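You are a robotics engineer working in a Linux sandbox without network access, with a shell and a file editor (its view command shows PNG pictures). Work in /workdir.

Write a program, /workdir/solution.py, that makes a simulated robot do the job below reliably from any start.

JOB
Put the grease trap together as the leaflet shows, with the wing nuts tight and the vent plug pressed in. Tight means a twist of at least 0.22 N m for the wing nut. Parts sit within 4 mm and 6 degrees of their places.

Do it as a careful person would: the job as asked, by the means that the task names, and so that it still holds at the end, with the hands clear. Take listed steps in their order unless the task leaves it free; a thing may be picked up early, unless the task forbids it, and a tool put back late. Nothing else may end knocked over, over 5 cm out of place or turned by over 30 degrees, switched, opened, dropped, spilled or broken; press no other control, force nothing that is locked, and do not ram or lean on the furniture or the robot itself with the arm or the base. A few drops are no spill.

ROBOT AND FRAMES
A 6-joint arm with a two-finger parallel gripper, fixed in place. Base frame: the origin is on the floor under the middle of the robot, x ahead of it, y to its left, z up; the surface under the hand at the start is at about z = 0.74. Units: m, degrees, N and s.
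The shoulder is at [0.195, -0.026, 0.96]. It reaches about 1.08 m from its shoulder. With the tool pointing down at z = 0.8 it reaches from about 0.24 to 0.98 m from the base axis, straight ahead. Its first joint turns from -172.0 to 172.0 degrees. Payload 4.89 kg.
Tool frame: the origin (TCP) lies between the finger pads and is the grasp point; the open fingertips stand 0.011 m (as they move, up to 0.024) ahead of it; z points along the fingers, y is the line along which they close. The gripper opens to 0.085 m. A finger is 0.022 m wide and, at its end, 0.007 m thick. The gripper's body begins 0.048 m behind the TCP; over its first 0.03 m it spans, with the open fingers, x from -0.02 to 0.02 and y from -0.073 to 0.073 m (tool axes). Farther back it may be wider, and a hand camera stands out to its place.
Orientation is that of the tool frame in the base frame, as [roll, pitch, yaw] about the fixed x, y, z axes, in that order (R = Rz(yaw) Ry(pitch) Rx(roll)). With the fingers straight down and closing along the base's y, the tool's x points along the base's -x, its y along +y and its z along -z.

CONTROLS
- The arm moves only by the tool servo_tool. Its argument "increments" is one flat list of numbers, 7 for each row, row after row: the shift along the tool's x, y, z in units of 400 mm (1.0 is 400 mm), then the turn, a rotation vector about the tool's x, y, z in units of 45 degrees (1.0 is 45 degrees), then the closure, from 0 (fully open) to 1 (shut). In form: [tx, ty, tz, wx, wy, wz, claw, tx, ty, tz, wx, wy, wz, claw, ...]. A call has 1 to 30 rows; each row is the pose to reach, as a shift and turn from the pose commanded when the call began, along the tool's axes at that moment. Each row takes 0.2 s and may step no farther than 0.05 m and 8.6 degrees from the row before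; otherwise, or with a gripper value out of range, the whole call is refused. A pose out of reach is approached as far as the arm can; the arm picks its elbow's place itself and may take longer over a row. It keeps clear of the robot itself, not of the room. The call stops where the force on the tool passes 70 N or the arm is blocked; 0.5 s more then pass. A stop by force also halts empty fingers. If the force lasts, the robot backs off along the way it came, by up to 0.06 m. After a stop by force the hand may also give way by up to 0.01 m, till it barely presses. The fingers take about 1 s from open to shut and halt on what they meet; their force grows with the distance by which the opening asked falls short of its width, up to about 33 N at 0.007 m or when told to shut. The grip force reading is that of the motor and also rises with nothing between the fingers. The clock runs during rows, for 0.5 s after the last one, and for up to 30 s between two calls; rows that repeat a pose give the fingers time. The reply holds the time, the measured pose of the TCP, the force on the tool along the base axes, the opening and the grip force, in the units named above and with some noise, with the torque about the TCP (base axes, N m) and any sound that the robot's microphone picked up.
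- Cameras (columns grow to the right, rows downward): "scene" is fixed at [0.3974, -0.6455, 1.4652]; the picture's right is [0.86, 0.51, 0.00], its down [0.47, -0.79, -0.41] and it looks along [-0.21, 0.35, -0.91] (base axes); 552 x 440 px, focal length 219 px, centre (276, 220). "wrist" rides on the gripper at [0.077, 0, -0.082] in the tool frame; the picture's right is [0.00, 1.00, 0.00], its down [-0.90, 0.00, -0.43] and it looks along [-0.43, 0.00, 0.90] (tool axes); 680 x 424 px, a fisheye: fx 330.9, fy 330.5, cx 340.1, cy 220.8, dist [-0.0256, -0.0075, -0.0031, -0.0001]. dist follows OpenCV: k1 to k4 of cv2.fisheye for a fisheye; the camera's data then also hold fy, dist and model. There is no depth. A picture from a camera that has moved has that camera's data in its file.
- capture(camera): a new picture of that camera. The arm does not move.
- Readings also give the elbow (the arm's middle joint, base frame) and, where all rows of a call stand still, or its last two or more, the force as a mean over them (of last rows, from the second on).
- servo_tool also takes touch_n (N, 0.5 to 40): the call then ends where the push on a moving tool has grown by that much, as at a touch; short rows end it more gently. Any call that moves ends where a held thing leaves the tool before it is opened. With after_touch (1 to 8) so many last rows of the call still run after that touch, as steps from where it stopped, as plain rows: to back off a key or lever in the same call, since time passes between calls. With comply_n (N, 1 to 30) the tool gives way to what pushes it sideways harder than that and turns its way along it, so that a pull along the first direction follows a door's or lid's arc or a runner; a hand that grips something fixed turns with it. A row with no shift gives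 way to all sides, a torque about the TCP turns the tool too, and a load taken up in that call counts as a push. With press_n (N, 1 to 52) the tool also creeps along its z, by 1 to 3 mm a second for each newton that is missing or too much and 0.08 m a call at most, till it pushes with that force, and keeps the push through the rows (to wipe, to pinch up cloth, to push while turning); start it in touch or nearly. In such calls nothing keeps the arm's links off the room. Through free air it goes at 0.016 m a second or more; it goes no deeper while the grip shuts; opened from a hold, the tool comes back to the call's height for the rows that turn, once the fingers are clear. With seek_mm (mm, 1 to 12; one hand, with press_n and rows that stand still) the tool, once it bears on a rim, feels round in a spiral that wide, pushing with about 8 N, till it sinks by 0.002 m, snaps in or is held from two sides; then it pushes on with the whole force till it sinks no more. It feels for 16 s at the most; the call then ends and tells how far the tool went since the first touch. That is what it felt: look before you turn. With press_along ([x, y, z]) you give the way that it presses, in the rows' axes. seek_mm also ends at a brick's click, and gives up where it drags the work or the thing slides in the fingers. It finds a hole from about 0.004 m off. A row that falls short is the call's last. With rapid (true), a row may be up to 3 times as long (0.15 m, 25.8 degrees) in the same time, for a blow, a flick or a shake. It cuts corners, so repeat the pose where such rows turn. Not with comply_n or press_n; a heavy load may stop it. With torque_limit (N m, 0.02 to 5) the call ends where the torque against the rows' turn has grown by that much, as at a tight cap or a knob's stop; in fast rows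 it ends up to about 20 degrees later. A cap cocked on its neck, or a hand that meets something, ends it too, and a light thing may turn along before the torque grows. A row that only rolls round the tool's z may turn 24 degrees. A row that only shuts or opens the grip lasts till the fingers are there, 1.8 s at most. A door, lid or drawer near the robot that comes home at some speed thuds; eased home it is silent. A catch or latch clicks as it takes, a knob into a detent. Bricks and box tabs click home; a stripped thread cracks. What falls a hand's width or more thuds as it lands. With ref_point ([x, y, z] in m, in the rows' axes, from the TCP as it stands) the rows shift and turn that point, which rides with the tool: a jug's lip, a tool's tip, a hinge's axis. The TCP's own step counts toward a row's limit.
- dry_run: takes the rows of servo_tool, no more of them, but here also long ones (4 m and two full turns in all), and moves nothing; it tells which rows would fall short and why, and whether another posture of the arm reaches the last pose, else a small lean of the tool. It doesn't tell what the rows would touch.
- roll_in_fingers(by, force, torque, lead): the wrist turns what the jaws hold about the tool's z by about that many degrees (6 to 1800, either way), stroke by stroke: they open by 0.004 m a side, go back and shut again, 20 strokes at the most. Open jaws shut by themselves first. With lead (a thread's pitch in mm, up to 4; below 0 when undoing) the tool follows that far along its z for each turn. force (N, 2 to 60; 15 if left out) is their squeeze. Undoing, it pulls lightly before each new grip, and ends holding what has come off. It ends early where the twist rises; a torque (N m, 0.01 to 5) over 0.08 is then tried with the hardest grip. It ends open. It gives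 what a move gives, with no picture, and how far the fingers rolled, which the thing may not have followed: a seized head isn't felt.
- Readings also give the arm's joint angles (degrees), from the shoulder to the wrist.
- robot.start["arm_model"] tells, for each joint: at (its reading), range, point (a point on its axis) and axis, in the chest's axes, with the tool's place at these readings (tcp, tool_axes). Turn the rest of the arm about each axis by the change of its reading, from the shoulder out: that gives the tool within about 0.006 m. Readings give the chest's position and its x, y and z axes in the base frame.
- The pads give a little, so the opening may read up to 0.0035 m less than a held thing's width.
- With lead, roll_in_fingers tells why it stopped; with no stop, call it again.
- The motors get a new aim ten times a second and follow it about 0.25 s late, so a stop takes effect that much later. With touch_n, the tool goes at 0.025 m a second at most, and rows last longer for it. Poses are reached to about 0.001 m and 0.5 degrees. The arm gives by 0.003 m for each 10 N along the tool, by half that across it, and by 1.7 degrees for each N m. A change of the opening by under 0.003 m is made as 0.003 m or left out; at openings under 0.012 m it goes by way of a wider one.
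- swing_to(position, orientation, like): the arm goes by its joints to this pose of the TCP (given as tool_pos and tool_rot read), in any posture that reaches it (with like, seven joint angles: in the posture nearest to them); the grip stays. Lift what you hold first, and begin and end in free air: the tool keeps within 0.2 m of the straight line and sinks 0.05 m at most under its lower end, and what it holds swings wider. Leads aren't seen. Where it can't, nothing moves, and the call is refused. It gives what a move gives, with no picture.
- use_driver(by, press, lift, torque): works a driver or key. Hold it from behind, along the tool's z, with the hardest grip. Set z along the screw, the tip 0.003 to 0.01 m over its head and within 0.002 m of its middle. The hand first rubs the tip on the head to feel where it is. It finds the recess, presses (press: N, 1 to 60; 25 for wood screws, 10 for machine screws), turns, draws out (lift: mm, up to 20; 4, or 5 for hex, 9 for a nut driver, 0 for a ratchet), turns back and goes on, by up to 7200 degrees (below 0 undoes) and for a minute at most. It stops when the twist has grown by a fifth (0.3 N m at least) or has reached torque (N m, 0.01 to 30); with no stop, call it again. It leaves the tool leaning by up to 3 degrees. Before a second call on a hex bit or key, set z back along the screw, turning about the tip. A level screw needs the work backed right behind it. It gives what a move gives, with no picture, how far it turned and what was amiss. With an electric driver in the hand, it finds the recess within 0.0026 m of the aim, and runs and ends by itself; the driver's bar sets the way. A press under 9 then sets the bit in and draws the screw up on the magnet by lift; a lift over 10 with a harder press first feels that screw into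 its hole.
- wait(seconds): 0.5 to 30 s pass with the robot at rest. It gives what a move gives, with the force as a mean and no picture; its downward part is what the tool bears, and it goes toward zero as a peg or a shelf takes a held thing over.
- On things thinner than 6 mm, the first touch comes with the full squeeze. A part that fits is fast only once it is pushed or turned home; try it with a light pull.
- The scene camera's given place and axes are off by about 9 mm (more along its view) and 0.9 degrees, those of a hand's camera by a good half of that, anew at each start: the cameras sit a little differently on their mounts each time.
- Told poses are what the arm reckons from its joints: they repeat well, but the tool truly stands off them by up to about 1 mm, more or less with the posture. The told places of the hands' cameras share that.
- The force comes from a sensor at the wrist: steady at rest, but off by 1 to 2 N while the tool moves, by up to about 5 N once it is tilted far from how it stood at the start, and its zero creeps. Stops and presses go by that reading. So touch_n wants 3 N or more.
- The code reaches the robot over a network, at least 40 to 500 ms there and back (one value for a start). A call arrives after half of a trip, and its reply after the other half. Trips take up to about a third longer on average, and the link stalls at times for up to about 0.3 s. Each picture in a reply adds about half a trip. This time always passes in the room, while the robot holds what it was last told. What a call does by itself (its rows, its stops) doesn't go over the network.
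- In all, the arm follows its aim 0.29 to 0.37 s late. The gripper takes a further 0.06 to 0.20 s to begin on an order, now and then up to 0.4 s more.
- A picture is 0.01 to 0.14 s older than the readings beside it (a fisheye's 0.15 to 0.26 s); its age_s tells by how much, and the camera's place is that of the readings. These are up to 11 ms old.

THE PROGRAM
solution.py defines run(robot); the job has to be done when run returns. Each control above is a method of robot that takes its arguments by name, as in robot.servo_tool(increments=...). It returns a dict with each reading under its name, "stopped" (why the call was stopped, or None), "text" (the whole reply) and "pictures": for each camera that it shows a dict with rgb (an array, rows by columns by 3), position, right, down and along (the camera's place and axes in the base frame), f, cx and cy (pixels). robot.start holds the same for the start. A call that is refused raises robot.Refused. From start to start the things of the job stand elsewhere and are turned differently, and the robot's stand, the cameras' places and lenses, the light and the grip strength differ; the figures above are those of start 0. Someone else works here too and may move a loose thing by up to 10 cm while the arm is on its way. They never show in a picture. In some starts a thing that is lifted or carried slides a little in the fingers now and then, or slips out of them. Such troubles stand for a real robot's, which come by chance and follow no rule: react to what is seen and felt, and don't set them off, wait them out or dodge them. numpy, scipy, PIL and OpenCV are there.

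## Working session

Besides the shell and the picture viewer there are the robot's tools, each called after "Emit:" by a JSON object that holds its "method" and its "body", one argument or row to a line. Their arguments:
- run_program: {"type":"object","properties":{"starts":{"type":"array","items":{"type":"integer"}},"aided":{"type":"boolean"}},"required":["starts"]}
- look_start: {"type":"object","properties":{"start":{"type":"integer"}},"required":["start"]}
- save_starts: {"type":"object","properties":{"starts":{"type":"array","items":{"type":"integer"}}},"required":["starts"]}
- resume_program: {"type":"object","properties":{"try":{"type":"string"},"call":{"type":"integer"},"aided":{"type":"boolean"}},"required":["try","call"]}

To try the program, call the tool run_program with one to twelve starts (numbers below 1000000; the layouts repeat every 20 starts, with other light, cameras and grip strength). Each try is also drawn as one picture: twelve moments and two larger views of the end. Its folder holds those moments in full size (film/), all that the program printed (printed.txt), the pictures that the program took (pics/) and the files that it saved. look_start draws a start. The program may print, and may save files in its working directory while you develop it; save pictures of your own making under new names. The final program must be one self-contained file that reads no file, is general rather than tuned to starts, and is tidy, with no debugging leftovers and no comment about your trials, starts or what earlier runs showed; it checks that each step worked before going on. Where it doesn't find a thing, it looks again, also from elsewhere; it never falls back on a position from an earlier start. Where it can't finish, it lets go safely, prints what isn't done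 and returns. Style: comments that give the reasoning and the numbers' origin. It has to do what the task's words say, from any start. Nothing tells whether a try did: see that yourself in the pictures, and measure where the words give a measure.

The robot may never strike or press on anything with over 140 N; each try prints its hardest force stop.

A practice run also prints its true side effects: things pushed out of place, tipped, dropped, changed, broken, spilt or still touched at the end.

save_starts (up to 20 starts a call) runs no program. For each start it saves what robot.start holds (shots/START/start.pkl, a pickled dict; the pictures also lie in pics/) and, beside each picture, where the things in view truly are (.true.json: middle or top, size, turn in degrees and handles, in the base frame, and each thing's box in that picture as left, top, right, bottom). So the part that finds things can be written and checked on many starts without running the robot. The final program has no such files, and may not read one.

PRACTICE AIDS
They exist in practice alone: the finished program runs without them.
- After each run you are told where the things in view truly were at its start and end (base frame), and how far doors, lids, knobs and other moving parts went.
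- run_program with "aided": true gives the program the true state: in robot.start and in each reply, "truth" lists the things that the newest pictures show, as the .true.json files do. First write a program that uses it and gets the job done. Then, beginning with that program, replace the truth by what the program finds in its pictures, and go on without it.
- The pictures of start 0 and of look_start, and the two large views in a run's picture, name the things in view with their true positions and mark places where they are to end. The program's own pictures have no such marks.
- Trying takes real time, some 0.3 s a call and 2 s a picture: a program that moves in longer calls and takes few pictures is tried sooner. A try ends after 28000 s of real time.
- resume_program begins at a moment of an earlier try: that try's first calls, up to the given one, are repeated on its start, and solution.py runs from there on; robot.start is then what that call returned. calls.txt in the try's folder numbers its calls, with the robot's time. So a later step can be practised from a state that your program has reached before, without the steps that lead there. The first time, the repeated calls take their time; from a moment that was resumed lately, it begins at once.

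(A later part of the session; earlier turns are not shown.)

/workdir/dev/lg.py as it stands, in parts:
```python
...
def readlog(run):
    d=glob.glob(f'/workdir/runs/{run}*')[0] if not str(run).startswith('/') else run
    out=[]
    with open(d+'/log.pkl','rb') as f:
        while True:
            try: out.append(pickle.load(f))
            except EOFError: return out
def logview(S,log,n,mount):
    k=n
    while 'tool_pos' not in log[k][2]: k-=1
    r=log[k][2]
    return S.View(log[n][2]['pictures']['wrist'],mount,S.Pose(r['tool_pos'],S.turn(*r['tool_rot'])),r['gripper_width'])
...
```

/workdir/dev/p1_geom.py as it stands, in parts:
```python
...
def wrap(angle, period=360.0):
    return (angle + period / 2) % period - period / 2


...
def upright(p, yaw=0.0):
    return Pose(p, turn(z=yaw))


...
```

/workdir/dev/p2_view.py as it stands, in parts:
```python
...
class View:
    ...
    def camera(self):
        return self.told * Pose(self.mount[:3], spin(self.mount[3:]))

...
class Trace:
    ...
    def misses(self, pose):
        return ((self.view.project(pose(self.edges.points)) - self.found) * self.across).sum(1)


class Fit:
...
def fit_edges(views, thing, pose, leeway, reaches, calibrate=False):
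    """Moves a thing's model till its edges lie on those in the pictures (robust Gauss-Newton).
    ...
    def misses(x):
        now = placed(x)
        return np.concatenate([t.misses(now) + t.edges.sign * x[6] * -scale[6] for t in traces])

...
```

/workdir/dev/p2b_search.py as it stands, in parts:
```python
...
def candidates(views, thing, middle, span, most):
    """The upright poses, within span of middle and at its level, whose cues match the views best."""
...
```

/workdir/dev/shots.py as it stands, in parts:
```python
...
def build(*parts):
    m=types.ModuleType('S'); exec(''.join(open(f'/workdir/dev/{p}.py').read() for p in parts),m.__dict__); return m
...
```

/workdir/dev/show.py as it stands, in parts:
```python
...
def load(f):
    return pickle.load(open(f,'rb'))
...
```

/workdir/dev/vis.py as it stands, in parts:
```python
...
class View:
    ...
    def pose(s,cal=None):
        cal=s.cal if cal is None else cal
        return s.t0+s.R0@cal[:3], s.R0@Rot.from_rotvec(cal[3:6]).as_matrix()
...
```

```bash
cd /workdir/dev; for f in dbg.py e3.py e5.py e6.py shots.py lg.py ov.py show.py t10.py t11.py; do echo "#### $f"; cat $f; done; ls ../runs; ls ../runs/009_start0; ls ../shots/0 ../shots/0/*
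```

```text
#### dbg.py


import pickle as _pickle, time as _time
class _Spy:
    def __init__(s, robot):
        s.r = robot; s.start = robot.start; s.Refused = robot.Refused; s.n = 0; s.f = open('log.pkl', 'wb'); s.t = open('calls.log', 'w')
        _pickle.dump(('start', {}, robot.start), s.f); s.truth = robot.start.get('truth'); s.t0 = _time.time()
    def __getattr__(s, name):
        def call(**kw):
            try: d = getattr(s.r, name)(**kw)
            except s.Refused as e:
                s.t.write(f'REFUSED {name} {kw} {e}\n'); s.t.flush(); raise
            s.n += 1
            if d.get('truth'): s.truth = d['truth']
            _pickle.dump((name, kw, d), s.f); s.f.flush()
            opts = {k: (v if k != 'press_along' else '') for k, v in kw.items() if k != 'increments'}
            skip = ('clock', 'tool_pos', 'tool_rot', 'ft_force', 'moment', 'gripper_width', 'gripper_force', 'joint angles', 'elbow', 'chest', 'joints allow', 'taken', 'mean force')
            extra = [l.replace('the force on the tool changed by as much as was asked; the commanded pose now lies on the row\'s line, as far along as the tool got', 'TOUCH') for l in d['text'].split('\n') if not l.startswith(skip)]
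            if 'tool_pos' in d:
                s.t.write(f"{s.n} t{d['clock']} r{len(kw.get('increments', []))//7} {opts or ''} p{d['tool_pos']} {d['tool_rot']} F{d.get('mean force', d['ft_force'])} M{d['moment'][2]} w{d['gripper_width']} g{d['gripper_force']} j{d['joint angles'][-1]} {' | '.join(extra)}\n")
            else: s.t.write(f"{s.n} {name} {opts['camera'] if name == 'capture' else ''} real{_time.time() - s.t0:.0f} {' | '.join(extra)}\n")
            s.t.flush()
            return d
        return call
def _say(*a):
    _spy.t.write('# ' + ' '.join(str(x) for x in a).replace('np.float64', '').replace('np.float32', '') + '\n'); _spy.t.flush()
def _ps(P): return '[%.1f %.1f %.1f | %.2f %.2f %.2f]' % (*(P.p * 1000), *Rotation.from_matrix(P.R).as_euler('xyz', degrees=True))
_run = run
def run(robot):
    global _spy
    _spy = _Spy(robot)
    _run(_spy)
#### e3.py

def truth(name):
    return [t for t in _spy.truth if name in t['name']]
def eye_pose(target, dist, yaw, pitch):
    R = hand_rotation(yaw, pitch)
    return Pose(np.asarray(target) - R @ (np.array([-0.43, 0, 0.903]) * dist + HAND_CAMERA), R)
def easy(a, p, yaw, period):
    return min((yaw + k * period for k in range(int(360 // period))), key=lambda y: abs(a.wrist_angle(p, y)))
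def run(robot):
    a = Arm(robot)
    T0 = {t['name']: t for t in robot.start['truth']}
    nuts = [t for t in robot.start['truth'] if t['name'] == 'wing nut']
    t = T0['grease trap tank']; tank = upright([*t['centre'][:2], TANK_TOP], t['yaw'])
    y0 = easy(a, tank.p, tank.yaw, 180)
    views = []
    for dy, pitch, dist in [(90, -25, 0.2), (0, 0, 0.27), (-90, -25, 0.2), (-90, 5, 0.22)]:
        a.travel(eye_pose(tank.p, dist, y0 + dy, pitch), 0.95); views.append(a.look())
    f = fit_edges(views, TANK, tank, (10, 10, 0.5, 0, 0, 3), (16, 10, 6, 3, 2), True)
    tank = f.pose; _say('tank', _ps(tank), f.support, a.mount.round(4))
    plan = [(BLUE, 'blue baffle', -75, -8.5, 0.02, 18), (YELLOW, 'yellow baffle', -3, -8.5, 0.02, 18), (GREEN, 'green baffle', 75, -8.5, 0.02, 18),
            (BASKET, 'strainer basket', -39, -13.5, 0.072, 15), (CUP, 'skimming cup', 36, -13.5, 0.072, 14), (INLET, 'inlet pipe', -102, -9.5, 0.052, 15), (OUTLET, 'outlet pipe', 102, -9.5, 0.052, 15)]
    for th, name, sx, sz, opening, bite in plan:
        t = T0[name]; P = upright([*t['centre'][:2], t['foot_top_z'][1]], t['yaw'])
        flat = th.period == 180
        yaw = easy(a, P.p, P.yaw + (90 if flat else 0), 180 if flat else 90)
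        a.travel(eye_pose(P.p, 0.2, yaw, -10), 0.98, opening); v1 = a.look()
        G = Pose(P.p + UP * (finger_reach(opening - 0.016) - bite * MM), hand_rotation(yaw))
        a.move(G.shifted(UP * 0.04)); v2 = a.look()
        f = fit_edges([v1, v2], th, P, (5, 5, 3, 0, 2 if flat else 0, 5 if th.period else 0), (8, 5, 3, 2)); P = f.pose
        _say(name, _ps(P), f.support, f.count)
        if th.period: yaw += wrap(P.yaw - yaw, 90)
        G = Pose(P.p + UP * (finger_reach(opening - 0.016) - bite * MM), hand_rotation(yaw))
        a.move(G.shifted(UP * 0.02)); a.settle(G.shifted(UP * 0.02))
        a.move(a.aim.shifted(-UP * 0.02), touch_n=6)
        a.grip(0); held = a.pose.inverse() * P
        a.move(a.aim.shifted(UP * 0.02), step=0.01, rest=0); a.move(a.aim.shifted(UP * 0.1))
        v = a.look()
        f = fit_edges([v], th, a.pose * held, (2, 2, 2, 2, 2, 2 if th.period else 0), (8, 5, 3, 2))
        _say('held', _ps(held), _ps(a.pose.inverse() * f.pose), f.support, f.count)
        yaw = easy(a, tank.p, tank.yaw + (90 if flat else 0), 180)
        seat = tank(np.array([sx, 0, sz]) * MM)
        R = hand_rotation(yaw); G = Pose(seat - R @ held.p, R)
        A = G.shifted(UP * (th.height + 0.04))
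        a.travel(A, A.p[2]); v = a.look()
        f = fit_edges([v], TANK, tank, (3, 3, 0.3, 0, 0, 1), (6, 3, 2)); _say('tank', _ps(f.pose), f.support, f.count)
        drop = th.height + {BLUE: 2, YELLOW: 2, GREEN: 2, BASKET: -40, CUP: -12, INLET: -16, OUTLET: -16}[th] * MM
        a.move(G.shifted(UP * drop)); a.settle(G.shifted(UP * drop), held([0, 0, -th.height]))
        a.move(a.aim.shifted(-UP * (drop + 0.012)), touch_n=6, rest=0)
        a.note(robot.wait(seconds=0.5))
        _say('seated', _ps(tank.inverse() * a.pose * held))
        a.grip(opening - 0.004); a.move(a.aim.shifted(UP * 0.08)); a.look()
    a.travel(eye_pose(tank.p, 0.2, y0 + 90, -25), 0.95, 0.085); a.look()
    _say(_spy.truth)
    th = LID; t = T0['trap lid']; P = upright([*t['centre'][:2], 0.756], t['yaw'])
    yaw = easy(a, P.p, P.yaw, 180)
    a.travel(eye_pose(P.p, 0.2, yaw + 90, -25), 0.98); v1 = a.look()
    a.travel(eye_pose(P.p, 0.25, yaw, 0), 0.9); v2 = a.look()
    f = fit_edges([v1, v2], th, P, (5, 5, 5, 4, 4, 5), (8, 5, 3, 2)); P = f.pose; _say('lid', _ps(P), f.support, f.count)
    G = P * Pose([0, 0, 0.030 - 0.018 + finger_reach(0.014)], hand_rotation(wrap(yaw - P.yaw + 90, 360) // 180 * 180))
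    a.move(G.shifted(UP * 0.04), opening=0.035); a.settle(G.shifted(UP * 0.04)); a.look()
    a.move(a.aim.shifted(-UP * 0.04), touch_n=6); a.grip(0); held = a.pose.inverse() * P
    a.move(a.aim.shifted(UP * 0.02), step=0.01, rest=0); a.move(a.aim.shifted(UP * 0.13)); v = a.look()
    f = fit_edges([v], th, a.pose * held, (2, 2, 2, 2, 2, 2), (8, 5, 3, 2))
    _say('held', _ps(held), _ps(a.pose.inverse() * f.pose), f.support, f.count)
    seat = tank * Pose([0, 0, 0.003])
    G = seat * held.inverse()
    a.travel(G.shifted(UP * 0.05), 0.96); v = a.look()
    f = fit_edges([v], th, a.pose * held, (2, 2, 2, 2, 2, 2), (8, 5, 3, 2))
    _say('held', _ps(held), _ps(a.pose.inverse() * f.pose), f.support, f.count)
    held = a.pose.inverse() * f.pose; G = seat * held.inverse()
    a.move(G.shifted(UP * 0.024)); a.settle(G.shifted(UP * 0.024), held.p)
    _say('above', _ps(tank.inverse() * a.pose * held))
    a.move(a.aim.shifted(-UP * 0.032), touch_n=8, rest=0); a.note(robot.wait(seconds=0.5))
    _say('seated', _ps(tank.inverse() * a.pose * held))
    a.grip(0.035); a.move(a.aim.shifted(UP * 0.06))
    a.travel(eye_pose(tank.p, 0.2, y0 + 90, -25), 0.95, 0.085); v = a.look()
    f = fit_edges([v], th, seat, (2, 2, 2, 2, 2, 2), (8, 5, 3, 2)); _say('lid', _ps(tank.inverse() * f.pose), f.support, f.count)
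    _say(_spy.truth)
#### e5.py

def eye_pose(target, dist, yaw, pitch):
    R = hand_rotation(yaw, pitch)
    return Pose(np.asarray(target) - R @ (np.array([-0.43, 0, 0.903]) * dist + HAND_CAMERA), R)
def easy(a, p, yaw, period):
    return min((yaw + k * period for k in range(int(360 // period))), key=lambda y: abs(a.wrist_angle(p, y)))
def run(robot):
    a = Arm(robot); a.mount[:] = [0.0002, 0.00626, 0.00464, 0.00525, -0.00162, 0.00336]
    tank = upright([0.5562, 0.00675, 0.853], 8.6)
    P = upright([0.555, 0.235, 0.755], -89)
    yaw = easy(a, P.p, P.yaw, 180)
    a.travel(eye_pose(P.p, 0.16, yaw, -15), 0.93, 0.03); v1 = a.look()
    G = Pose(P.p + UP * (finger_reach(0.013) - 0.007), hand_rotation(yaw))
    a.move(G.shifted(UP * 0.025)); v2 = a.look()
    f = fit_edges([v1, v2], NUT, P, (3, 3, 0, 0, 0, 5), (8, 5, 3, 2)); P = f.pose; _say('nut', _ps(P), f.support, f.count)
    yaw += wrap(P.yaw - yaw, 180)
    G = Pose(P.p + UP * (finger_reach(0.013) - 0.007), hand_rotation(yaw))
    a.move(a.aim.shifted(G.p - a.pose.p), touch_n=6); a.grip(0); held = a.pose.inverse() * P
    a.move(a.aim.shifted(UP * 0.02), step=0.01, rest=0)
    stud = tank(np.array([138, 48, 17]) * MM)
    yaw = a.wrist_angle(stud, 0) + 165
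    R = hand_rotation(yaw); G = Pose(stud - R @ held([0, 0, -0.011]), R)
    a.travel(G.shifted(UP * 0.005), 0.93); a.settle(G.shifted(UP * 0.005), held.p, tries=1)
    def st(s): 
        n = tank.inverse() * a.pose * held
        _say(s, 'foot', np.round(n([0, 0, -0.011]) * 1000, 1), 'j6', a.joints[-1], 'F', a.force, 'M', a.reply['moment'])
    def tn():
        a.look(); _say([(t['foot_top_z'], t['yaw']) for t in _spy.truth if 'nut' in t['name'] and t['centre'][2] > 0.8], [(t['foot_top_z'], t['centre'], t['yaw']) for t in _spy.truth if 'lid' in t['name']])
    st('above')
    a.move(a.aim.shifted(-UP * 0.02), touch_n=5, rest=0); st('touch')
    def rolled(start, deg, dz=0, rate=24):
        n = int(np.ceil(abs(deg) / rate - 1e-9))
        return [start * Pose([0, 0, dz * k / n], turn(z=deg * k / n)) for k in range(1, n + 1)]
    a.send([a.aim] * 5, press_n=4); st('pressed'); tn()
    a.send(rolled(a.aim, 330), press_n=4, torque_limit=0.15); st('turned'); tn()
    top = Pose(a.aim.p + UP * 0.001, hand_rotation(hand_yaw(a.aim.R)))
    OPEN = 1 - 0.046 / FULL_OPENING
    for k in range(20):
        back = rolled(top, -180); fw = rolled(back[-1], 180, 0.0005)
        rows = [top] + back + [back[-1]] * 2 + fw + [fw[-1]] * 2
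        claws = [OPEN] * 10 + [1] * 11
        s = a.send(rows, claws, torque_limit=0.12); st('turned'); a.claw = 1
        top = fw[-1]
        if k % 2 == 0: tn()
        if s: break
    a.note(robot.wait(seconds=0.5)); st('rest'); tn()
    for k in range(10):
        if a.joints[-1] > 150:
            a.grip(0.046); a.send(rolled(a.aim, -180)); a.grip(0)
        s = a.send(rolled(a.aim, 12, rate=6) + rolled(a.aim, 12)[-1:] * 3); st('more')
        if abs(a.reply['moment'][2]) > 0.45: break
    tn()
    a.grip(0.046); a.move(a.aim.shifted(UP * 0.05)); tn()
    # plug
    t = [t for t in robot.start['truth'] + _spy.truth if 'plug' in t['name']]
    _say(t)
    P = upright([0.735, 0.239, 0.770]) if not t else upright([*t[-1]['centre'][:2], 0.770])
    yaw = easy(a, P.p, 8.6, 90)
    a.travel(eye_pose(P.p, 0.16, yaw, -15), 0.95, 0.045); v1 = a.look()
    t = [t for t in _spy.truth if 'plug' in t['name']]; _say(t); P = upright([*t[-1]['centre'][:2], 0.770])
    G = Pose(P.p + UP * (finger_reach(0.024) - 0.009), hand_rotation(yaw))
    a.move(G.shifted(UP * 0.025)); v2 = a.look()
    f = fit_edges([v1, v2], PLUG, P, (3, 3, 0, 0, 0, 0), (8, 5, 3, 2)); P = f.pose; _say('plug', _ps(P), f.support, f.count)
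    G = Pose(P.p + UP * (finger_reach(0.024) - 0.009), hand_rotation(yaw))
    a.move(a.aim.shifted(G.p - a.pose.p), touch_n=6); a.grip(0); held = a.pose.inverse() * P
    a.move(a.aim.shifted(UP * 0.02), step=0.01, rest=0); a.move(a.aim.shifted(UP * 0.04)); a.look()
    _say([t for t in _spy.truth if 'plug' in t['name']])
    vent = tank(np.array([85, 0, 11]) * MM)
    yaw = easy(a, vent, tank.yaw, 180); R = hand_rotation(yaw)
    G = Pose(vent + UP * 0.030 - R @ held.p, R)
    a.travel(G, 0.95); a.settle(G, held.p, tries=1); a.look()
    def sp(s): _say(s, 'top', np.round((tank.inverse() * a.pose * held).p * 1000, 1), 'F', a.force, 'M', a.reply['moment'], a.opening)
    sp('above')
    a.move(a.aim.shifted(-UP * 0.03), touch_n=5, rest=0); sp('touch'); a.look()
    _say([t for t in _spy.truth if 'plug' in t['name']])
    for n in (10, 20, 30):
        a.send([a.aim] * 8, press_n=n); sp('press %d' % n); a.look()
        _say([t for t in _spy.truth if 'plug' in t['name']])
    a.grip(0.045); a.move(a.aim.shifted(UP * 0.05)); a.look()
    _say([t for t in _spy.truth if 'plug' in t['name']])
    a.travel(eye_pose(tank.p, 0.25, yaw + 90, 0), 0.95); a.look()
    print('end')
#### e6.py

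def run(robot):
    arm = Arm(robot); b = Bench(arm)
    b.survey()
    for part in (YELLOW, GREEN, BLUE, BASKET, CUP, OUTLET, INLET, LID, NUT, PLUG):
        b.note_places(part, b.views)
    print('end')
#### shots.py
import pickle,json,glob,numpy as np,types
def build(*parts):
    m=types.ModuleType('S'); exec(''.join(open(f'/workdir/dev/{p}.py').read() for p in parts),m.__dict__); return m
def shot(s):
    st=pickle.load(open(f'/workdir/shots/{s}/start.pkl','rb')); T={}
    for f in glob.glob(f'/workdir/shots/{s}/pics/*.true.json'):
        j=json.load(open(f))
        for t in (j if isinstance(j,list) else j['things']): T[(t['name'],tuple(t['centre']))]=t
    return st,list(T.values())
#### lg.py
import pickle,glob,sys
sys.path.insert(0,'/workdir'); sys.path.insert(0,'/workdir/dev')
def readlog(run):
    d=glob.glob(f'/workdir/runs/{run}*')[0] if not str(run).startswith('/') else run
    out=[]
    with open(d+'/log.pkl','rb') as f:
        while True:
            try: out.append(pickle.load(f))
            except EOFError: return out
def logview(S,log,n,mount):
    k=n
    while 'tool_pos' not in log[k][2]: k-=1
    r=log[k][2]
    return S.View(log[n][2]['pictures']['wrist'],mount,S.Pose(r['tool_pos'],S.turn(*r['tool_rot'])),r['gripper_width'])
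if __name__=='__main__':
    import cv2
    from show import mosaic
    log=readlog(sys.argv[1]); cols=int(sys.argv[2]); sc=float(sys.argv[3]); ims=[]
    for n in map(int,sys.argv[4:]):
        im=list(log[n][2]['pictures'].values())[-1]['rgb'][:,:,::-1].copy(); im=cv2.resize(im,None,fx=sc,fy=sc,interpolation=cv2.INTER_CUBIC if sc>1 else cv2.INTER_AREA)
        cv2.putText(im,str(n),(5,20),0,0.7,(0,255,255),2); ims.append(im)
    cv2.imwrite('/workdir/v/a.png',mosaic(ims,cols))
#### ov.py
import cv2, numpy as np
from show import mosaic
def overlay(f, view, sc=3, pad=25, ch=None, crop=True, gamma=0.8, size=None):
    trs=[t for t in f.traces if t.view is view]
    base=view.picture['rgb'][:,:,::-1] if ch is None else cv2.cvtColor(np.clip(view.channel(ch)*2.5,0,255).astype(np.uint8),cv2.COLOR_GRAY2BGR)
    base=(255*(base/255.)**gamma).astype(np.uint8)
    uv=np.vstack([view.project(f.pose(t.edges.points)) for t in trs]+[np.zeros((0,2))])
    H,W=base.shape[:2]
    if crop and len(uv): lo=np.maximum(uv.min(0).astype(int)-pad,0); hi=np.minimum(uv.max(0).astype(int)+pad,[W,H])
    else: lo=np.array([0,0]); hi=np.array([W,H])
    if size: sc=min(size[0]/(hi[0]-lo[0]),size[1]/(hi[1]-lo[1]))
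    im=cv2.resize(base[lo[1]:hi[1],lo[0]:hi[0]],None,fx=sc,fy=sc,interpolation=cv2.INTER_CUBIC)
    for t in trs:
        m=t.misses(f.pose)
        for u,e,w in zip(view.project(f.pose(t.edges.points)),m,t.weight):
            q=((u-lo+.5)*sc-.5)*16
            cv2.circle(im,(int(q[0]),int(q[1])),18,(0,255,0) if abs(e)<1 and w>0.2 else (255,0,255),-1,cv2.LINE_AA,4)
    return im
#### show.py
import sys, pickle, numpy as np, cv2
def load(f):
    return pickle.load(open(f,'rb'))
def mosaic(ims, cols):
    h=max(i.shape[0] for i in ims); w=max(i.shape[1] for i in ims)
    ims=[cv2.copyMakeBorder(i if i.ndim==3 else cv2.cvtColor(i,cv2.COLOR_GRAY2BGR),0,h-i.shape[0],0,w-i.shape[1],cv2.BORDER_CONSTANT) for i in ims]
    while len(ims)%cols: ims.append(np.zeros_like(ims[0]))
    return np.vstack([np.hstack(ims[i:i+cols]) for i in range(0,len(ims),cols)])
if __name__=='__main__':
    out,cols,scale=sys.argv[1],int(sys.argv[2]),float(sys.argv[3])
    ims=[]
    for f in sys.argv[4:]:
        im=load(f)['pic']['rgb'][:,:,::-1].copy() if f.endswith('pkl') else cv2.imread(f)
        im=cv2.resize(im,None,fx=scale,fy=scale,interpolation=cv2.INTER_CUBIC if scale>1 else cv2.INTER_AREA)
        cv2.putText(im,f.split('/')[-1],(5,18),0,0.6,(0,255,255),2)
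        ims.append(im)
    cv2.imwrite(out,mosaic(ims,cols))
#### t10.py
import sys,time
from shots import *
S=build('p1_geom','p2_view','p2b_search','p3_things')
S.TANK.cues=[({'a':S.GASKET,'b':S.GASKET+S.rectangle(123,56,0,-1),'c':S.GASKET+S.rectangle(148,72,0,0,8)}[sys.argv[1]],'grey')]
for s in range(int(sys.argv[2]),int(sys.argv[3])):
    st,T=shot(s); tk=[t for t in T if 'tank' in t['name']][0]
    out=[]
    for cam in ('scene','wrist'):
        v=S.View(st['pictures'][cam]) if cam=='scene' else S.View(st['pictures'][cam],None,S.Pose(st['tool_pos'],S.turn(*st['tool_rot'])))
        t=time.time(); C=S.candidates([v],S.TANK,np.array([0.4,0,S.TANK_TOP]),0.8,3); dt=time.time()-t
        r=[]
        for c in C:
            f=S.fit_edges([v],S.TANK,c,(10,10,15,0,0,3),(3,2,2))
            r.append('%3.0f/%3.0f s%.2f u%.2f n%d'%(np.linalg.norm(c.p[:2]-tk['centre'][:2])*1000,S.wrap(c.yaw-tk['yaw'],180),c.score,f.support,f.count))
        out.append(' ; '.join(r))
    print(s,'%.1f'%dt,' || '.join(out))
#### t11.py
import sys,cv2
from shots import *
from lg import *
from ov import overlay
from show import mosaic
S=build('p1_geom','p2_view','p2b_search','p3_things','p4_arm','p5_find')
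log=readlog(sys.argv[1]); mount=np.zeros(6)
tk=[t for t in log[0][2]['truth'] if 'tank' in t['name']][0]; T=S.upright([*tk['centre'][:2],S.TANK_TOP],tk['yaw'])
views=[logview(S,log,n,mount) for n in range(2,15,2)]
print({k:v for k,v in views[0].picture.items() if k!='rgb'})
f=S.fit_edges(views,S.TANK,T,(10,10,0.5,0,0,3),(16,10,6,3,2),calibrate=True)
print(f.pose.p*1000-T.p*1000,f.pose.yaw-T.yaw,f.support,mount.round(4))
for v in views:
    g=S.fit_edges([v],S.TANK,f.pose,(10,10,10,0,0,3),(8,6,3,2)); print((g.pose.p-f.pose.p).round(4)*1000,round(g.pose.yaw-f.pose.yaw,2),round(g.support,2),g.count,v.picture.get('age_s'))
cv2.imwrite('/workdir/v/a.png',mosaic([overlay(f,v,1,crop=False) for v in views],3))
002_start15
003_start10
004_start10
005_start10
006_start10
007_start10
008_start0
008_start2
008_start3
008_start7
009_start0
009_start17
009_start2
009_start3
009_start7
009_start9
calls.log
calls.txt
film
film.png
log.pkl
pics
printed.txt
solution.py
../shots/0/start.pkl

../shots/0:
pics
start.pkl

../shots/0/pics:
000_scene.json
000_scene.png
000_scene.true.json
000_wrist.json
000_wrist.png
000_wrist.true.json
```

View /workdir/start0/pics/000_scene.png

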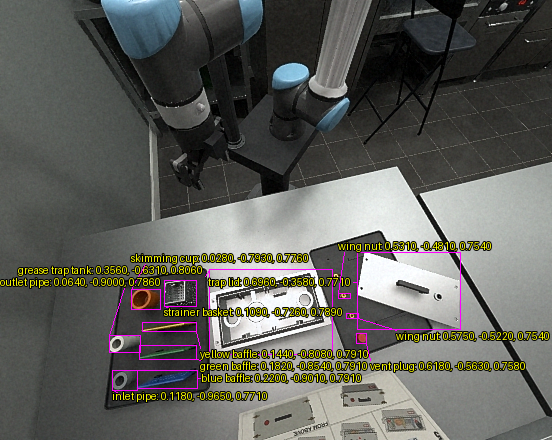

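```bash
cd /workdir/dev; python3 t11.py 009_start0; python3 - <<'E'
from lg import *
log=readlog('009_start0')
for t in log[0][2]['truth']: print({k:v for k,v in t.items() if k not in('box',)})
E
```

```text
{'position': array([ 0.3624, -0.6124,  1.2056]), 'right': array([0.8995, 0.4369, 0.0016]), 'down': array([ 0.4291, -0.8841,  0.1853]), 'along': array([ 0.0824, -0.166 , -0.9827]), 'f': 330.9, 'cx': 340.1, 'cy': 220.8, 'fy': 330.5, 'dist': array([-0.0256, -0.0075, -0.0031, -0.0001]), 'model': 'fisheye', 'age_s': 0.197}
[ 0.69416519  0.82238522 -0.25092584] 0.4502713532246787 0.9793601651186791 [ 0.0096 -0.0034  0.0054  0.007   0.0095 -0.0003]
[-0.1 -0.   0.1] -0.04 1.0 196 0.197
[0.8 0.6 0.7] -0.0 0.99 196 0.181
[ 0.2 -0.1 -0. ] -0.12 1.0 38 0.191
[ 0.  -0.   0.2] 0.03 0.96 171 0.19
[-0.1 -0.   0.6] 0.06 0.96 170 0.19
[0.5 0.2 0.2] 0.1 0.83 6 0.192
[-1.1 -0.5  1. ] -0.14 0.97 192 0.196
{'name': 'grease trap tank', 'centre': [0.356, -0.631, 0.806], 'size': [0.304, 0.144, 0.132], 'yaw': -137.0, 'tilt': 0, 'foot_top_z': [0.74, 0.872]}
{'name': 'blue baffle', 'centre': [0.22, -0.901, 0.791], 'size': [0.003, 0.107, 0.095], 'yaw': -51.0, 'tilt': 0, 'foot_top_z': [0.744, 0.839]}
{'name': 'yellow baffle', 'centre': [0.144, -0.808, 0.791], 'size': [0.003, 0.107, 0.095], 'yaw': -51.0, 'tilt': 0, 'foot_top_z': [0.744, 0.839]}
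{'name': 'green baffle', 'centre': [0.182, -0.854, 0.791], 'size': [0.003, 0.107, 0.095], 'yaw': -51.0, 'tilt': 0, 'foot_top_z': [0.744, 0.839]}
{'name': 'strainer basket', 'centre': [0.109, -0.726, 0.789], 'size': [0.056, 0.056, 0.09], 'yaw': -141.0, 'tilt': 0, 'foot_top_z': [0.744, 0.834]}
{'name': 'skimming cup', 'centre': [0.028, -0.793, 0.776], 'size': [0.055, 0.055, 0.065], 'yaw': -141.0, 'tilt': 0, 'foot_top_z': [0.744, 0.809]}
{'name': 'inlet pipe', 'centre': [0.118, -0.965, 0.771], 'size': [0.036, 0.034, 0.054], 'yaw': -141.0, 'tilt': 0, 'foot_top_z': [0.744, 0.798]}
{'name': 'outlet pipe', 'centre': [0.064, -0.9, 0.786], 'size': [0.036, 0.034, 0.084], 'yaw': -141.0, 'tilt': 0, 'foot_top_z': [0.744, 0.828]}
{'name': 'trap lid', 'centre': [0.696, -0.358, 0.771], 'size': [0.296, 0.144, 0.034], 'yaw': 12.0, 'tilt': 1, 'foot_top_z': [0.75, 0.791]}
{'name': 'wing nut', 'centre': [0.352, -0.459, 0.751], 'size': [0.036, 0.013, 0.021], 'yaw': 45.0, 'tilt': 0, 'foot_top_z': [0.74, 0.761]}
{'name': 'wing nut', 'centre': [0.487, -0.44, 0.754], 'size': [0.036, 0.013, 0.021], 'yaw': -133.0, 'tilt': 0, 'foot_top_z': [0.744, 0.765]}
{'name': 'wing nut', 'centre': [0.531, -0.481, 0.754], 'size': [0.036, 0.013, 0.021], 'yaw': -133.0, 'tilt': 0, 'foot_top_z': [0.744, 0.765]}
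{'name': 'wing nut', 'centre': [0.575, -0.522, 0.754], 'size': [0.036, 0.013, 0.021], 'yaw': -133.0, 'tilt': 0, 'foot_top_z': [0.744, 0.765]}
{'name': 'vent plug', 'centre': [0.618, -0.563, 0.758], 'size': [0.024, 0.024, 0.024], 'yaw': -133.0, 'tilt': 0, 'foot_top_z': [0.746, 0.77]}
```

View /workdir/v/a.png

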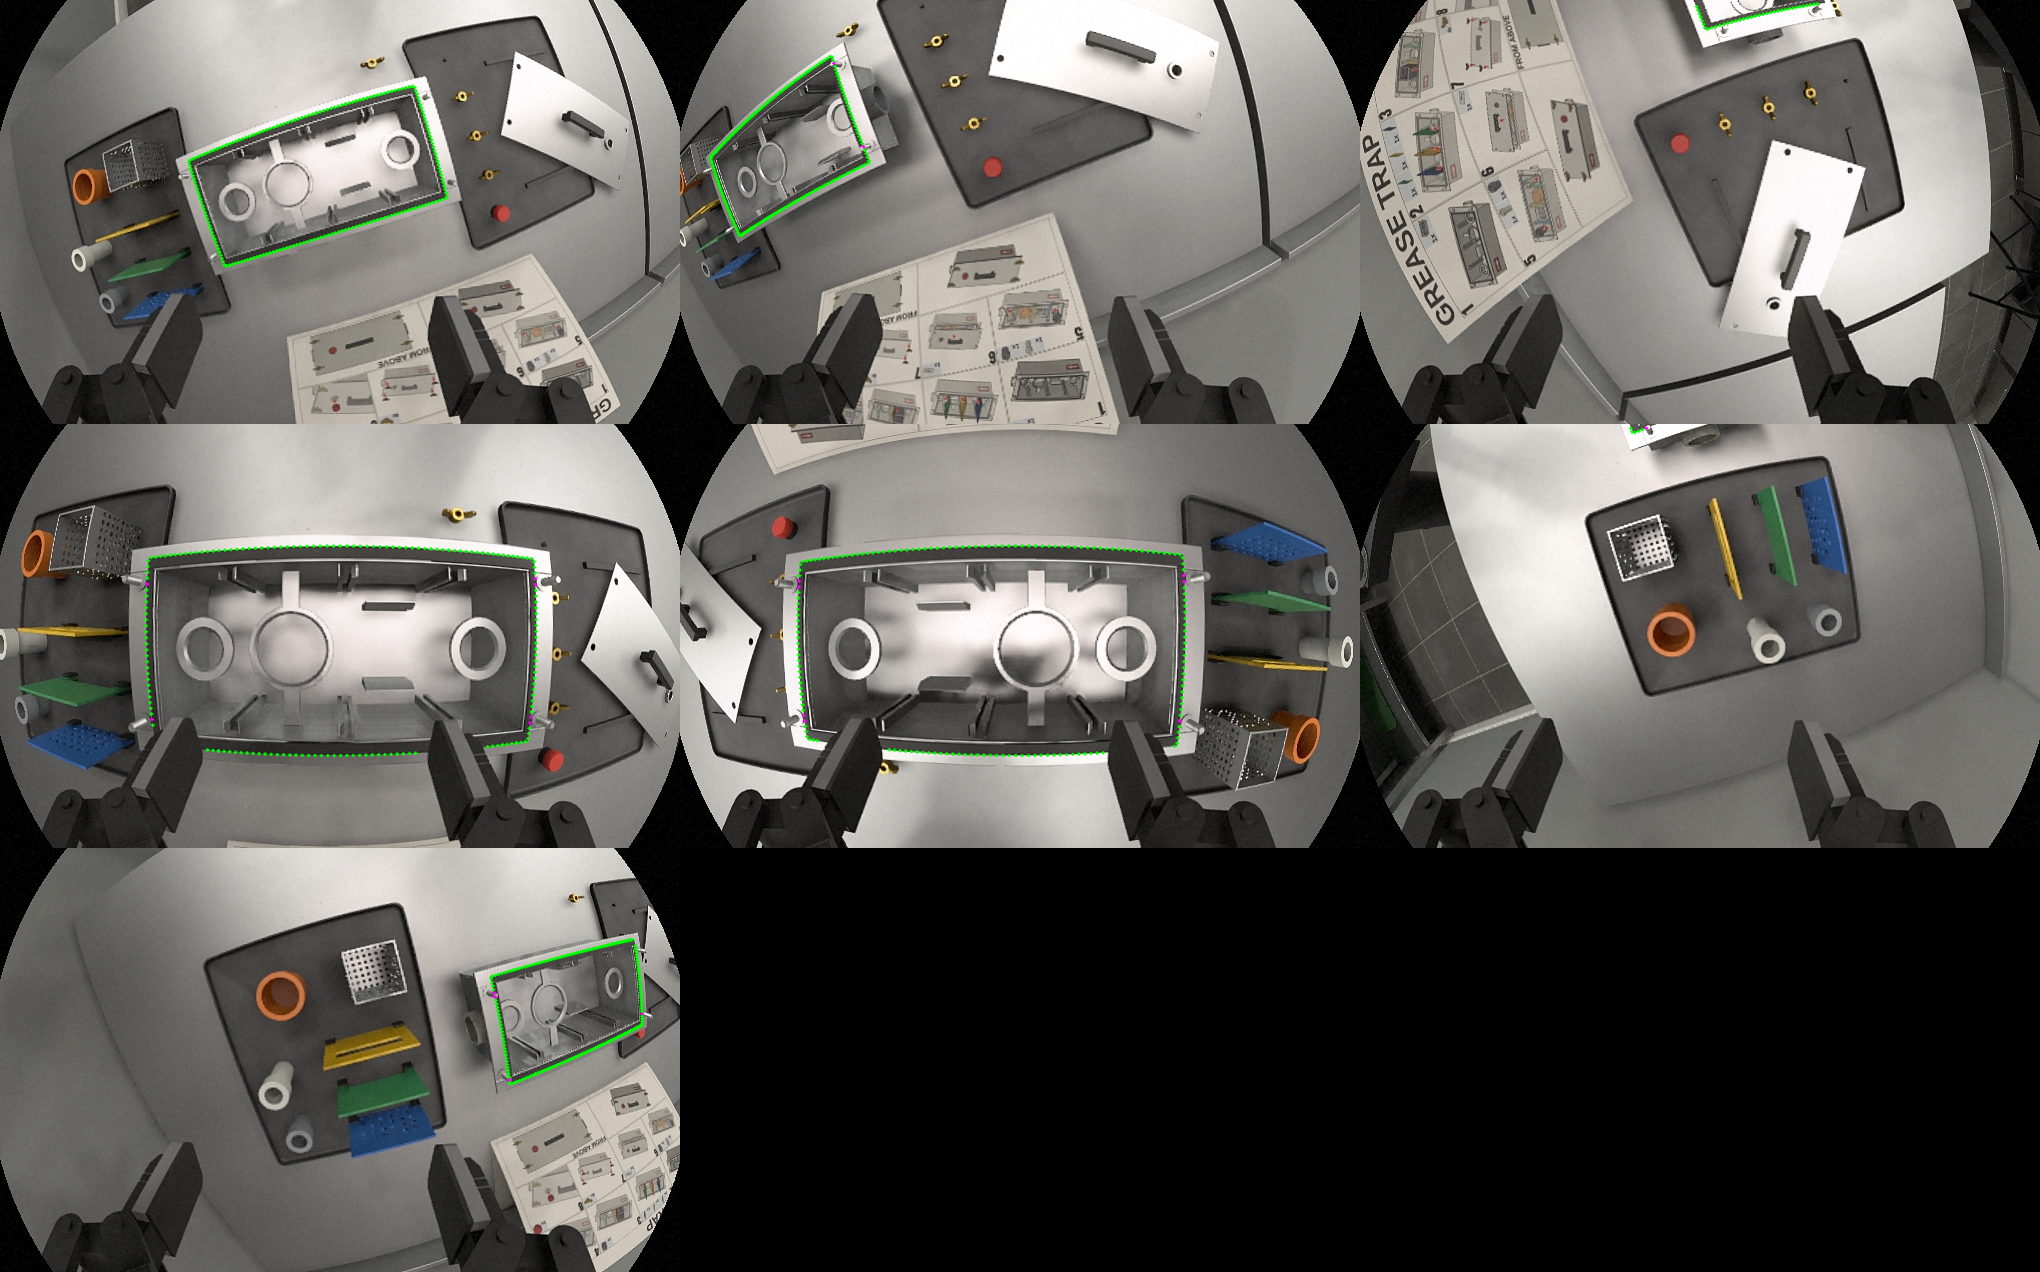

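```bash
cd /workdir/dev; cat > t12.py <<'E'
import sys,cv2,time
from shots import *
from lg import *
S=build('p1_geom','p2_view','p2b_search','p3_things','p4_arm','p5_find')
S._say=lambda *a:None; S._ps=lambda P:''
def tank_in(view, near):
    fits=[S.fit_edges([view],S.TANK,pose,(10,10,15,0,0,3),S.ROUGH) for rise in (-0.012,0,0.012) for pose in S.candidates([view],S.TANK,np.r_[near[:2],S.TANK_TOP+rise],0.13,1)]
    return max(fits,key=lambda f:f.support),[round(float(f.support),2) for f in fits]
rng=np.random.default_rng(1)
MOUNT={}
for run in ['009_start%d'%k for k in (0,2,3,7,9,17)]:
    log=readlog(run)
    ns=[n for n,l in enumerate(log) if l[0]=='capture'][-7:]
    tk=[t for t in log[0][2]['truth']+log[ns[0]][2]['truth'] if 'tank' in t['name']][-1]; T=S.upright([*tk['centre'][:2],S.TANK_TOP],tk['yaw'])
    for trial in range(4):
        mount=np.zeros(6) if trial==0 else MOUNT[run]+np.r_[rng.normal(0,0.008,3),rng.normal(0,0.012,3)]
        m0=mount.copy()
        views=[logview(S,log,n,mount) for n in ns]
        t=time.time()
        (a,sa),(b,sb)=[tank_in(v,T.p+[0.01,-0.01,0]) for v in views[3:5]]
        mid=np.r_[(a.pose.p+b.pose.p)[:2]/2,S.TANK_TOP]
        mount[:3]+=(mid-a.pose.p)@views[3].camera.R
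        P=S.upright(mid,a.pose.yaw+S.wrap(b.pose.yaw-a.pose.yaw,180)/2)
        f=S.fit_edges(views,S.TANK,P,(10,10,0.5,0,0,3),(6,5,4,3,2),calibrate=True)
        if trial==0: MOUNT[run]=mount.copy()
        print(run,sa,sb,(f.pose.p*1000-T.p*1000).round(1),round(S.wrap(f.pose.yaw-T.yaw,180),2),round(f.support,3),(mount*1000).round(1),'%.1fs'%(time.time()-t))
pickle.dump(MOUNT,open('mounts.pkl','wb'))
E
python3 t12.py
```

```text
009_start0 [0.79, 0.94, 0.94] [0.75, 0.76, 0.92] [ 0.7  0.8 -0.3] 0.45 0.979 [ 9.6 -3.4  5.4  7.   9.4 -0.3] 0.9s
009_start0 [0.73, 0.96, 0.74] [0.74, 0.97, 0.72] [ 0.7  0.8 -0.3] 0.45 0.979 [ 9.6 -3.4  5.4  6.9  9.5 -0.3] 0.9s
009_start0 [0.71, 0.96, 0.71] [0.74, 0.95, 0.67] [ 0.7  0.8 -0.3] 0.45 0.979 [ 9.6 -3.4  5.5  7.1  9.5 -0.3] 0.8s
009_start0 [0.8, 0.96, 0.71] [0.83, 0.95, 0.95] [ 0.7  0.8 -0.3] 0.45 0.979 [ 9.6 -3.4  5.5  7.1  9.5 -0.3] 0.8s
009_start2 [0.73, 0.97, 0.3] [0.33, 0.98, 0.68] [-0.1  0.6  0.1] -0.04 0.987 [  0.3   2.2   0.9  -3.6   3.5 -10.3] 0.8s
009_start2 [0.73, 0.93, 0.62] [0.32, 0.95, 0.69] [-0.1  0.6  0.1] -0.04 0.987 [  0.3   2.1   0.9  -3.7   3.5 -10.3] 0.9s
009_start2 [0.65, 0.86, 0.23] [0.68, 0.87, 0.63] [-0.1  0.6  0.1] -0.04 0.987 [  0.3   2.1   0.9  -3.7   3.5 -10.3] 0.9s
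009_start2 [0.6, 0.83, 0.37] [0.69, 0.64, 0.63] [-0.1  0.6  0.1] -0.04 0.987 [  0.3   2.2   0.9  -3.4   3.5 -10.3] 0.9s
009_start3 [0.77, 0.74, 0.95] [0.73, 0.97, 0.97] [-0.8 -0.5 -0.1] -0.34 0.984 [-1.9 -5.4  4.4  1.   9.3 -0.6] 0.9s
009_start3 [0.64, 0.84, 0.61] [0.68, 0.91, 0.63] [-0.8 -0.5 -0.1] -0.34 0.984 [-1.9 -5.4  4.4  1.   9.3 -0.7] 0.9s
009_start3 [0.68, 0.95, 0.66] [0.69, 0.94, 0.26] [-0.8 -0.5 -0.1] -0.34 0.984 [-1.9 -5.4  4.4  1.   9.4 -0.6] 0.9s
009_start3 [0.72, 0.96, 0.68] [0.74, 0.96, 0.71] [-0.8 -0.5 -0. ] -0.34 0.984 [-2.  -5.4  4.4  0.9  9.4 -0.6] 0.9s
009_start7 [0.73, 0.96, 0.87] [0.75, 0.98, 0.68] [-0.3 -1.1  0.3] 0.3 0.988 [ 0.9 -1.5 -5.2 -7.9 -0.2 -4.2] 0.9s
009_start7 [0.68, 0.87, 0.69] [0.68, 0.91, 0.7] [-0.3 -1.1  0.3] 0.3 0.988 [ 0.9 -1.5 -5.2 -8.  -0.2 -4.2] 0.9s
009_start7 [0.98, 0.77, 0.97] [0.77, 0.65, 0.97] [ 1.2 -1.7 -0.3] 0.01 0.547 [ -3.5  -3.7 -11.9 -28.9  14.2   4.4] 0.9s
009_start7 [0.67, 0.76, 0.99] [0.74, 0.76, 0.95] [-0.3 -1.1  0.3] 0.3 0.988 [ 0.8 -1.5 -5.2 -8.  -0.1 -4.2] 0.9s
009_start9 [0.96, 0.55, 0.54] [0.94, 0.79, 0.53] [ 0.4 -0.9  0.2] -0.17 0.987 [  5.6  -0.8 -18.5   9.8   0.7   5.4] 0.9s
009_start9 [0.74, 0.94, 0.68] [0.74, 0.96, 0.83] [ 0.4 -0.9  0.2] -0.17 0.987 [  5.6  -0.8 -18.5  10.    0.6   5.4] 0.9s
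009_start9 [0.72, 0.88, 0.65] [0.69, 0.89, 0.25] [ 0.4 -0.9  0.2] -0.17 0.987 [  5.6  -0.8 -18.5   9.9   0.6   5.4] 0.9s
009_start9 [0.79, 0.75, 0.96] [0.78, 0.77, 0.97] [ 0.4 -0.9  0.2] -0.17 0.987 [  5.6  -0.8 -18.5   9.9   0.7   5.4] 0.9s
009_start17 [0.9, 0.75, 0.96] [0.6, 0.94, 0.93] [-0.6 -0.6 -0.3] -0.22 0.99 [ 9.  -1.6 12.2  5.2  7.6 -3.1] 0.9s
009_start17 [0.7, 0.94, 0.74] [0.55, 0.85, 0.28] [-0.6 -0.6 -0.3] -0.21 0.989 [ 8.9 -1.6 12.2  5.2  7.7 -3.2] 0.9s
009_start17 [0.92, 0.73, 0.96] [0.74, 0.6, 0.95] [-0.6 -0.6 -0.3] -0.22 0.99 [ 9.  -1.5 12.2  5.3  7.6 -3.1] 0.9s
009_start17 [0.96, 0.29, 0.55] [0.94, 0.69, 0.28] [-0.6 -0.6 -0.3] -0.22 0.99 [ 9.  -1.5 12.2  5.2  7.6 -3.2] 0.9s
```

```bash
cd /workdir/dev; cat > t13.py <<'E'
import sys,cv2,time
from shots import *
from lg import *
S=build('p1_geom','p2_view','p2b_search','p3_things','p4_arm','p5_find')
S._say=lambda *a:None; S._ps=lambda P:''
MOUNT=pickle.load(open('mounts.pkl','rb'))
names={'trap lid':S.LID}
parts=[getattr(S,n) for n in sys.argv[1].split(',')]
for part in parts:
  for run in MOUNT:
    log=readlog(run)
    ns=[n for n,l in enumerate(log) if l[0]=='capture'][-7:]
    T={}
    for n in [0]+ns:
        for t in log[n][2].get('truth',[]): T[(t['name'],tuple(t['centre']))]=t
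    T=list(T.values()); tk=[t for t in T if 'tank' in t['name']][0]
    views=[logview(S,log,n,MOUNT[run]) for n in ns]
    tp=np.array([t['centre'][:2] for t in T if part.name in t['name']])
    t=time.time()
    C=S.candidates(views,part,np.r_[tk['centre'][:2],part.level],0.62,9 if part is S.NUT else 3)
    out=[]
    for c in C:
        f=S.fit_edges(views,part,c,part.leeway,S.FINE)
        per={}
        for tr in f.traces:
            a=(np.abs(tr.misses(f.pose))<1)&(tr.weight>0.2); k=views.index(tr.view); per[k]=per.get(k,np.zeros(2))+[a.sum(),len(a)]
        mx=max(v[1] for v in per.values())
        sup=sorted((v[0]/mx for v in per.values()),reverse=True)
        e=np.linalg.norm(tp-f.pose.p[:2],axis=1).min()*1000
        out.append('%s%.2f/%.2f/%.2f'%('*%.0f '%e if e<8 else '',c.score,f.support,np.mean(sup[:3])))
    print(part.name[:6],run[9:],'%.1fs'%(time.time()-t),' | '.join(out))
E
python3 t13.py YELLOW,GREEN,BLUE,BASKET,CUP,OUTLET,INLET,LID,NUT,PLUG
```

```text
yellow 0 0.8s *1 0.81/0.87/0.97 | 0.70/0.56/0.65 | 0.63/0.53/0.65
yellow 2 0.9s *0 0.84/1.00/1.00 | 0.68/0.65/0.57 | 0.65/0.62/0.59
yellow 3 0.9s *1 0.86/0.90/0.98 | 0.76/0.51/0.66 | 0.67/0.59/0.71
yellow 7 0.9s *2 0.80/0.89/0.91 | 0.67/0.31/0.35 | 0.64/0.48/0.49
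yellow 9 0.9s *1 0.80/0.80/0.74 | 0.68/0.46/0.45 | 0.65/0.60/0.56
yellow 17 0.9s *1 0.78/0.87/0.89 | *8 0.63/0.39/0.39 | 0.59/0.35/0.39
green  0 0.9s *1 0.70/0.74/0.79 | 0.61/0.36/0.39 | *6 0.52/0.57/0.79
green  2 0.8s *0 0.71/0.79/0.80 | 0.58/0.36/0.31 | 0.54/0.40/0.38
green  3 0.9s *1 0.72/0.73/0.80 | 0.61/0.31/0.39 | *4 0.56/0.63/0.74
green  7 0.9s *1 0.64/0.75/0.77 | 0.54/0.38/0.42 | 0.47/0.42/0.40
green  9 0.9s *1 0.67/0.80/0.79 | 0.57/0.32/0.33 | 0.51/0.49/0.48
green  17 0.9s *1 0.68/0.80/0.83 | 0.53/0.41/0.43 | 0.52/0.30/0.34
blue b 0 0.9s *2 0.80/0.90/0.92 | 0.68/0.36/0.40 | 0.60/0.49/0.55
blue b 2 0.8s *1 0.79/0.92/0.92 | *6 0.62/0.51/0.50 | 0.60/0.39/0.41
blue b 3 0.9s *1 0.81/0.90/0.92 | 0.65/0.39/0.40 | 0.62/0.47/0.34
blue b 7 0.9s *1 0.76/0.80/0.81 | 0.62/0.38/0.46 | 0.62/0.43/0.43
blue b 9 0.8s *1 0.78/0.91/0.96 | 0.65/0.39/0.42 | 0.58/0.43/0.45
blue b 17 0.8s *1 0.77/0.91/0.93 | 0.62/0.44/0.44 | 0.56/0.36/0.37
strain 0 0.6s *2 0.68/1.00/1.00 | 0.27/0.57/0.58 | 0.25/0.49/0.48
strain 2 0.6s *0 0.67/0.99/0.91 | 0.27/0.55/0.45 | 0.27/0.52/0.46
strain 3 0.6s *1 0.66/1.00/1.00 | 0.27/0.48/0.51 | 0.27/0.49/0.49
strain 7 0.6s *0 0.63/0.99/0.99 | 0.28/0.50/0.47 | 0.27/0.52/0.53
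strain 9 0.6s *1 0.69/0.95/0.91 | 0.25/0.47/0.46 | 0.24/0.44/0.44
strain 17 0.6s *1 0.64/1.00/1.00 | 0.29/0.47/0.47 | 0.28/0.51/0.48
skimmi 0 1.3s *1 0.88/0.88/0.83
skimmi 2 1.5s *1 0.86/0.93/0.86 | 0.17/0.19/0.22
skimmi 3 1.4s *1 0.88/0.89/0.85 | 0.17/0.12/0.11
skimmi 7 1.5s *1 0.87/0.94/0.89 | 0.15/0.13/0.13
skimmi 9 1.6s *1 0.88/0.91/0.87 | 0.16/0.16/0.16 | 0.16/0.17/0.19
skimmi 17 1.3s *1 0.87/0.94/0.87
outlet 0 1.3s *2 0.92/0.99/0.99 | 0.33/0.34/0.35 | 0.33/0.31/0.34
outlet 2 1.2s *1 0.90/0.98/0.97 | 0.35/0.32/0.32 | 0.35/0.30/0.28
outlet 3 1.3s *1 0.92/0.98/0.98 | 0.29/0.27/0.27 | 0.29/0.33/0.36
outlet 7 1.2s *2 0.92/0.99/0.96 | 0.35/0.38/0.37 | 0.32/0.49/0.33
outlet 9 1.4s *1 0.92/0.97/0.97 | 0.32/0.29/0.36 | 0.30/0.32/0.37
outlet 17 1.4s *1 0.90/0.99/0.99 | 0.37/0.36/0.35 | 0.37/0.51/0.45
inlet  0 1.2s *2 0.86/1.00/0.99 | 0.32/0.38/0.39 | 0.31/0.21/0.26
inlet  2 1.3s *0 0.85/0.99/0.98 | 0.43/0.34/0.32 | 0.32/0.40/0.40
inlet  3 1.3s *1 0.87/1.00/0.99 | 0.36/0.34/0.31 | 0.30/0.41/0.39
inlet  7 1.3s *1 0.84/1.00/1.00 | 0.37/0.31/0.36 | 0.26/0.39/0.42
inlet  9 1.3s *1 0.86/1.00/1.00 | 0.39/0.27/0.28 | 0.28/0.34/0.24
inlet  17 1.3s *0 0.84/1.00/1.00 | 0.39/0.26/0.27 | 0.28/0.40/0.39
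lid 0 1.7s *3 0.66/0.95/0.82 | 0.31/0.40/0.35 | 0.29/0.30/0.33
lid 2 1.6s *1 0.51/0.73/0.70 | 0.30/0.32/0.32 | 0.28/0.20/0.19
lid 3 1.6s *2 0.57/0.90/0.73 | 0.39/0.37/0.39 | 0.33/0.29/0.31
lid 7 1.7s *1 0.60/0.90/0.90 | 0.38/0.34/0.33 | 0.31/0.41/0.39
lid 9 1.7s *1 0.47/0.81/0.74 | 0.36/0.36/0.33 | 0.29/0.39/0.42
lid 17 1.7s *1 0.58/0.90/0.89 | 0.28/0.26/0.27 | 0.25/0.33/0.32
wing n 0 3.1s *1 0.60/0.88/0.87 | *2 0.40/0.66/0.82 | *2 0.39/0.70/0.90 | 0.38/0.33/0.40 | 0.38/0.30/0.30 | 0.37/0.24/0.29 | 0.36/0.26/0.33 | 0.35/0.25/0.15 | 0.35/0.21/0.24
wing n 2 3.0s *0 0.60/0.87/0.87 | *1 0.59/0.87/0.90 | *0 0.57/0.77/0.80 | 0.57/0.36/0.26 | 0.56/0.33/0.34 | 0.52/0.35/0.32 | 0.46/0.40/0.35 | 0.45/0.20/0.21 | *0 0.44/0.48/0.64
wing n 3 3.0s *2 0.56/0.80/0.77 | *2 0.48/0.79/0.88 | *1 0.46/0.74/0.82 | *1 0.45/0.82/0.89 | 0.40/0.27/0.30 | 0.39/0.35/0.31 | 0.36/0.35/0.40 | 0.36/0.36/0.31 | 0.36/0.38/0.34
wing n 7 3.0s *1 0.59/0.92/0.89 | *1 0.57/0.91/0.90 | *1 0.56/0.82/0.77 | *1 0.51/0.71/0.54 | 0.41/0.36/0.30 | 0.40/0.23/0.25 | 0.38/0.41/0.32 | 0.38/0.32/0.28 | 0.35/0.36/0.30
wing n 9 3.0s *1 0.66/0.88/0.84 | *1 0.61/0.84/0.82 | *1 0.55/0.64/0.68 | *1 0.53/0.71/0.79 | 0.52/0.36/0.33 | 0.52/0.32/0.30 | 0.47/0.30/0.31 | 0.41/0.24/0.27 | 0.39/0.36/0.32
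wing n 17 3.0s *1 0.60/0.81/0.82 | *2 0.54/0.75/0.72 | *1 0.54/0.76/0.82 | 0.43/0.29/0.31 | *0 0.42/0.71/0.78 | 0.38/0.35/0.31 | 0.37/0.34/0.30 | 0.35/0.32/0.30 | 0.34/0.37/0.33
vent p 0 1.6s *2 0.86/0.88/0.88 | 0.27/0.23/0.14 | 0.26/0.22/0.18
vent p 2 1.5s *0 0.88/0.93/0.87 | 0.36/0.37/0.06 | 0.34/0.45/0.15
vent p 3 1.5s *2 0.88/0.93/0.91 | 0.38/0.32/0.02 | *2 0.24/0.92/0.90
vent p 7 1.5s *1 0.88/0.95/0.84 | 0.30/0.19/0.17 | 0.23/0.23/0.16
vent p 9 1.5s *1 0.87/0.95/0.81 | 0.38/0.32/0.07 | *1 0.30/0.95/0.80
vent p 17 1.6s *2 0.86/0.94/0.82 | 0.36/0.19/0.08 | 0.27/0.28/0.26
```

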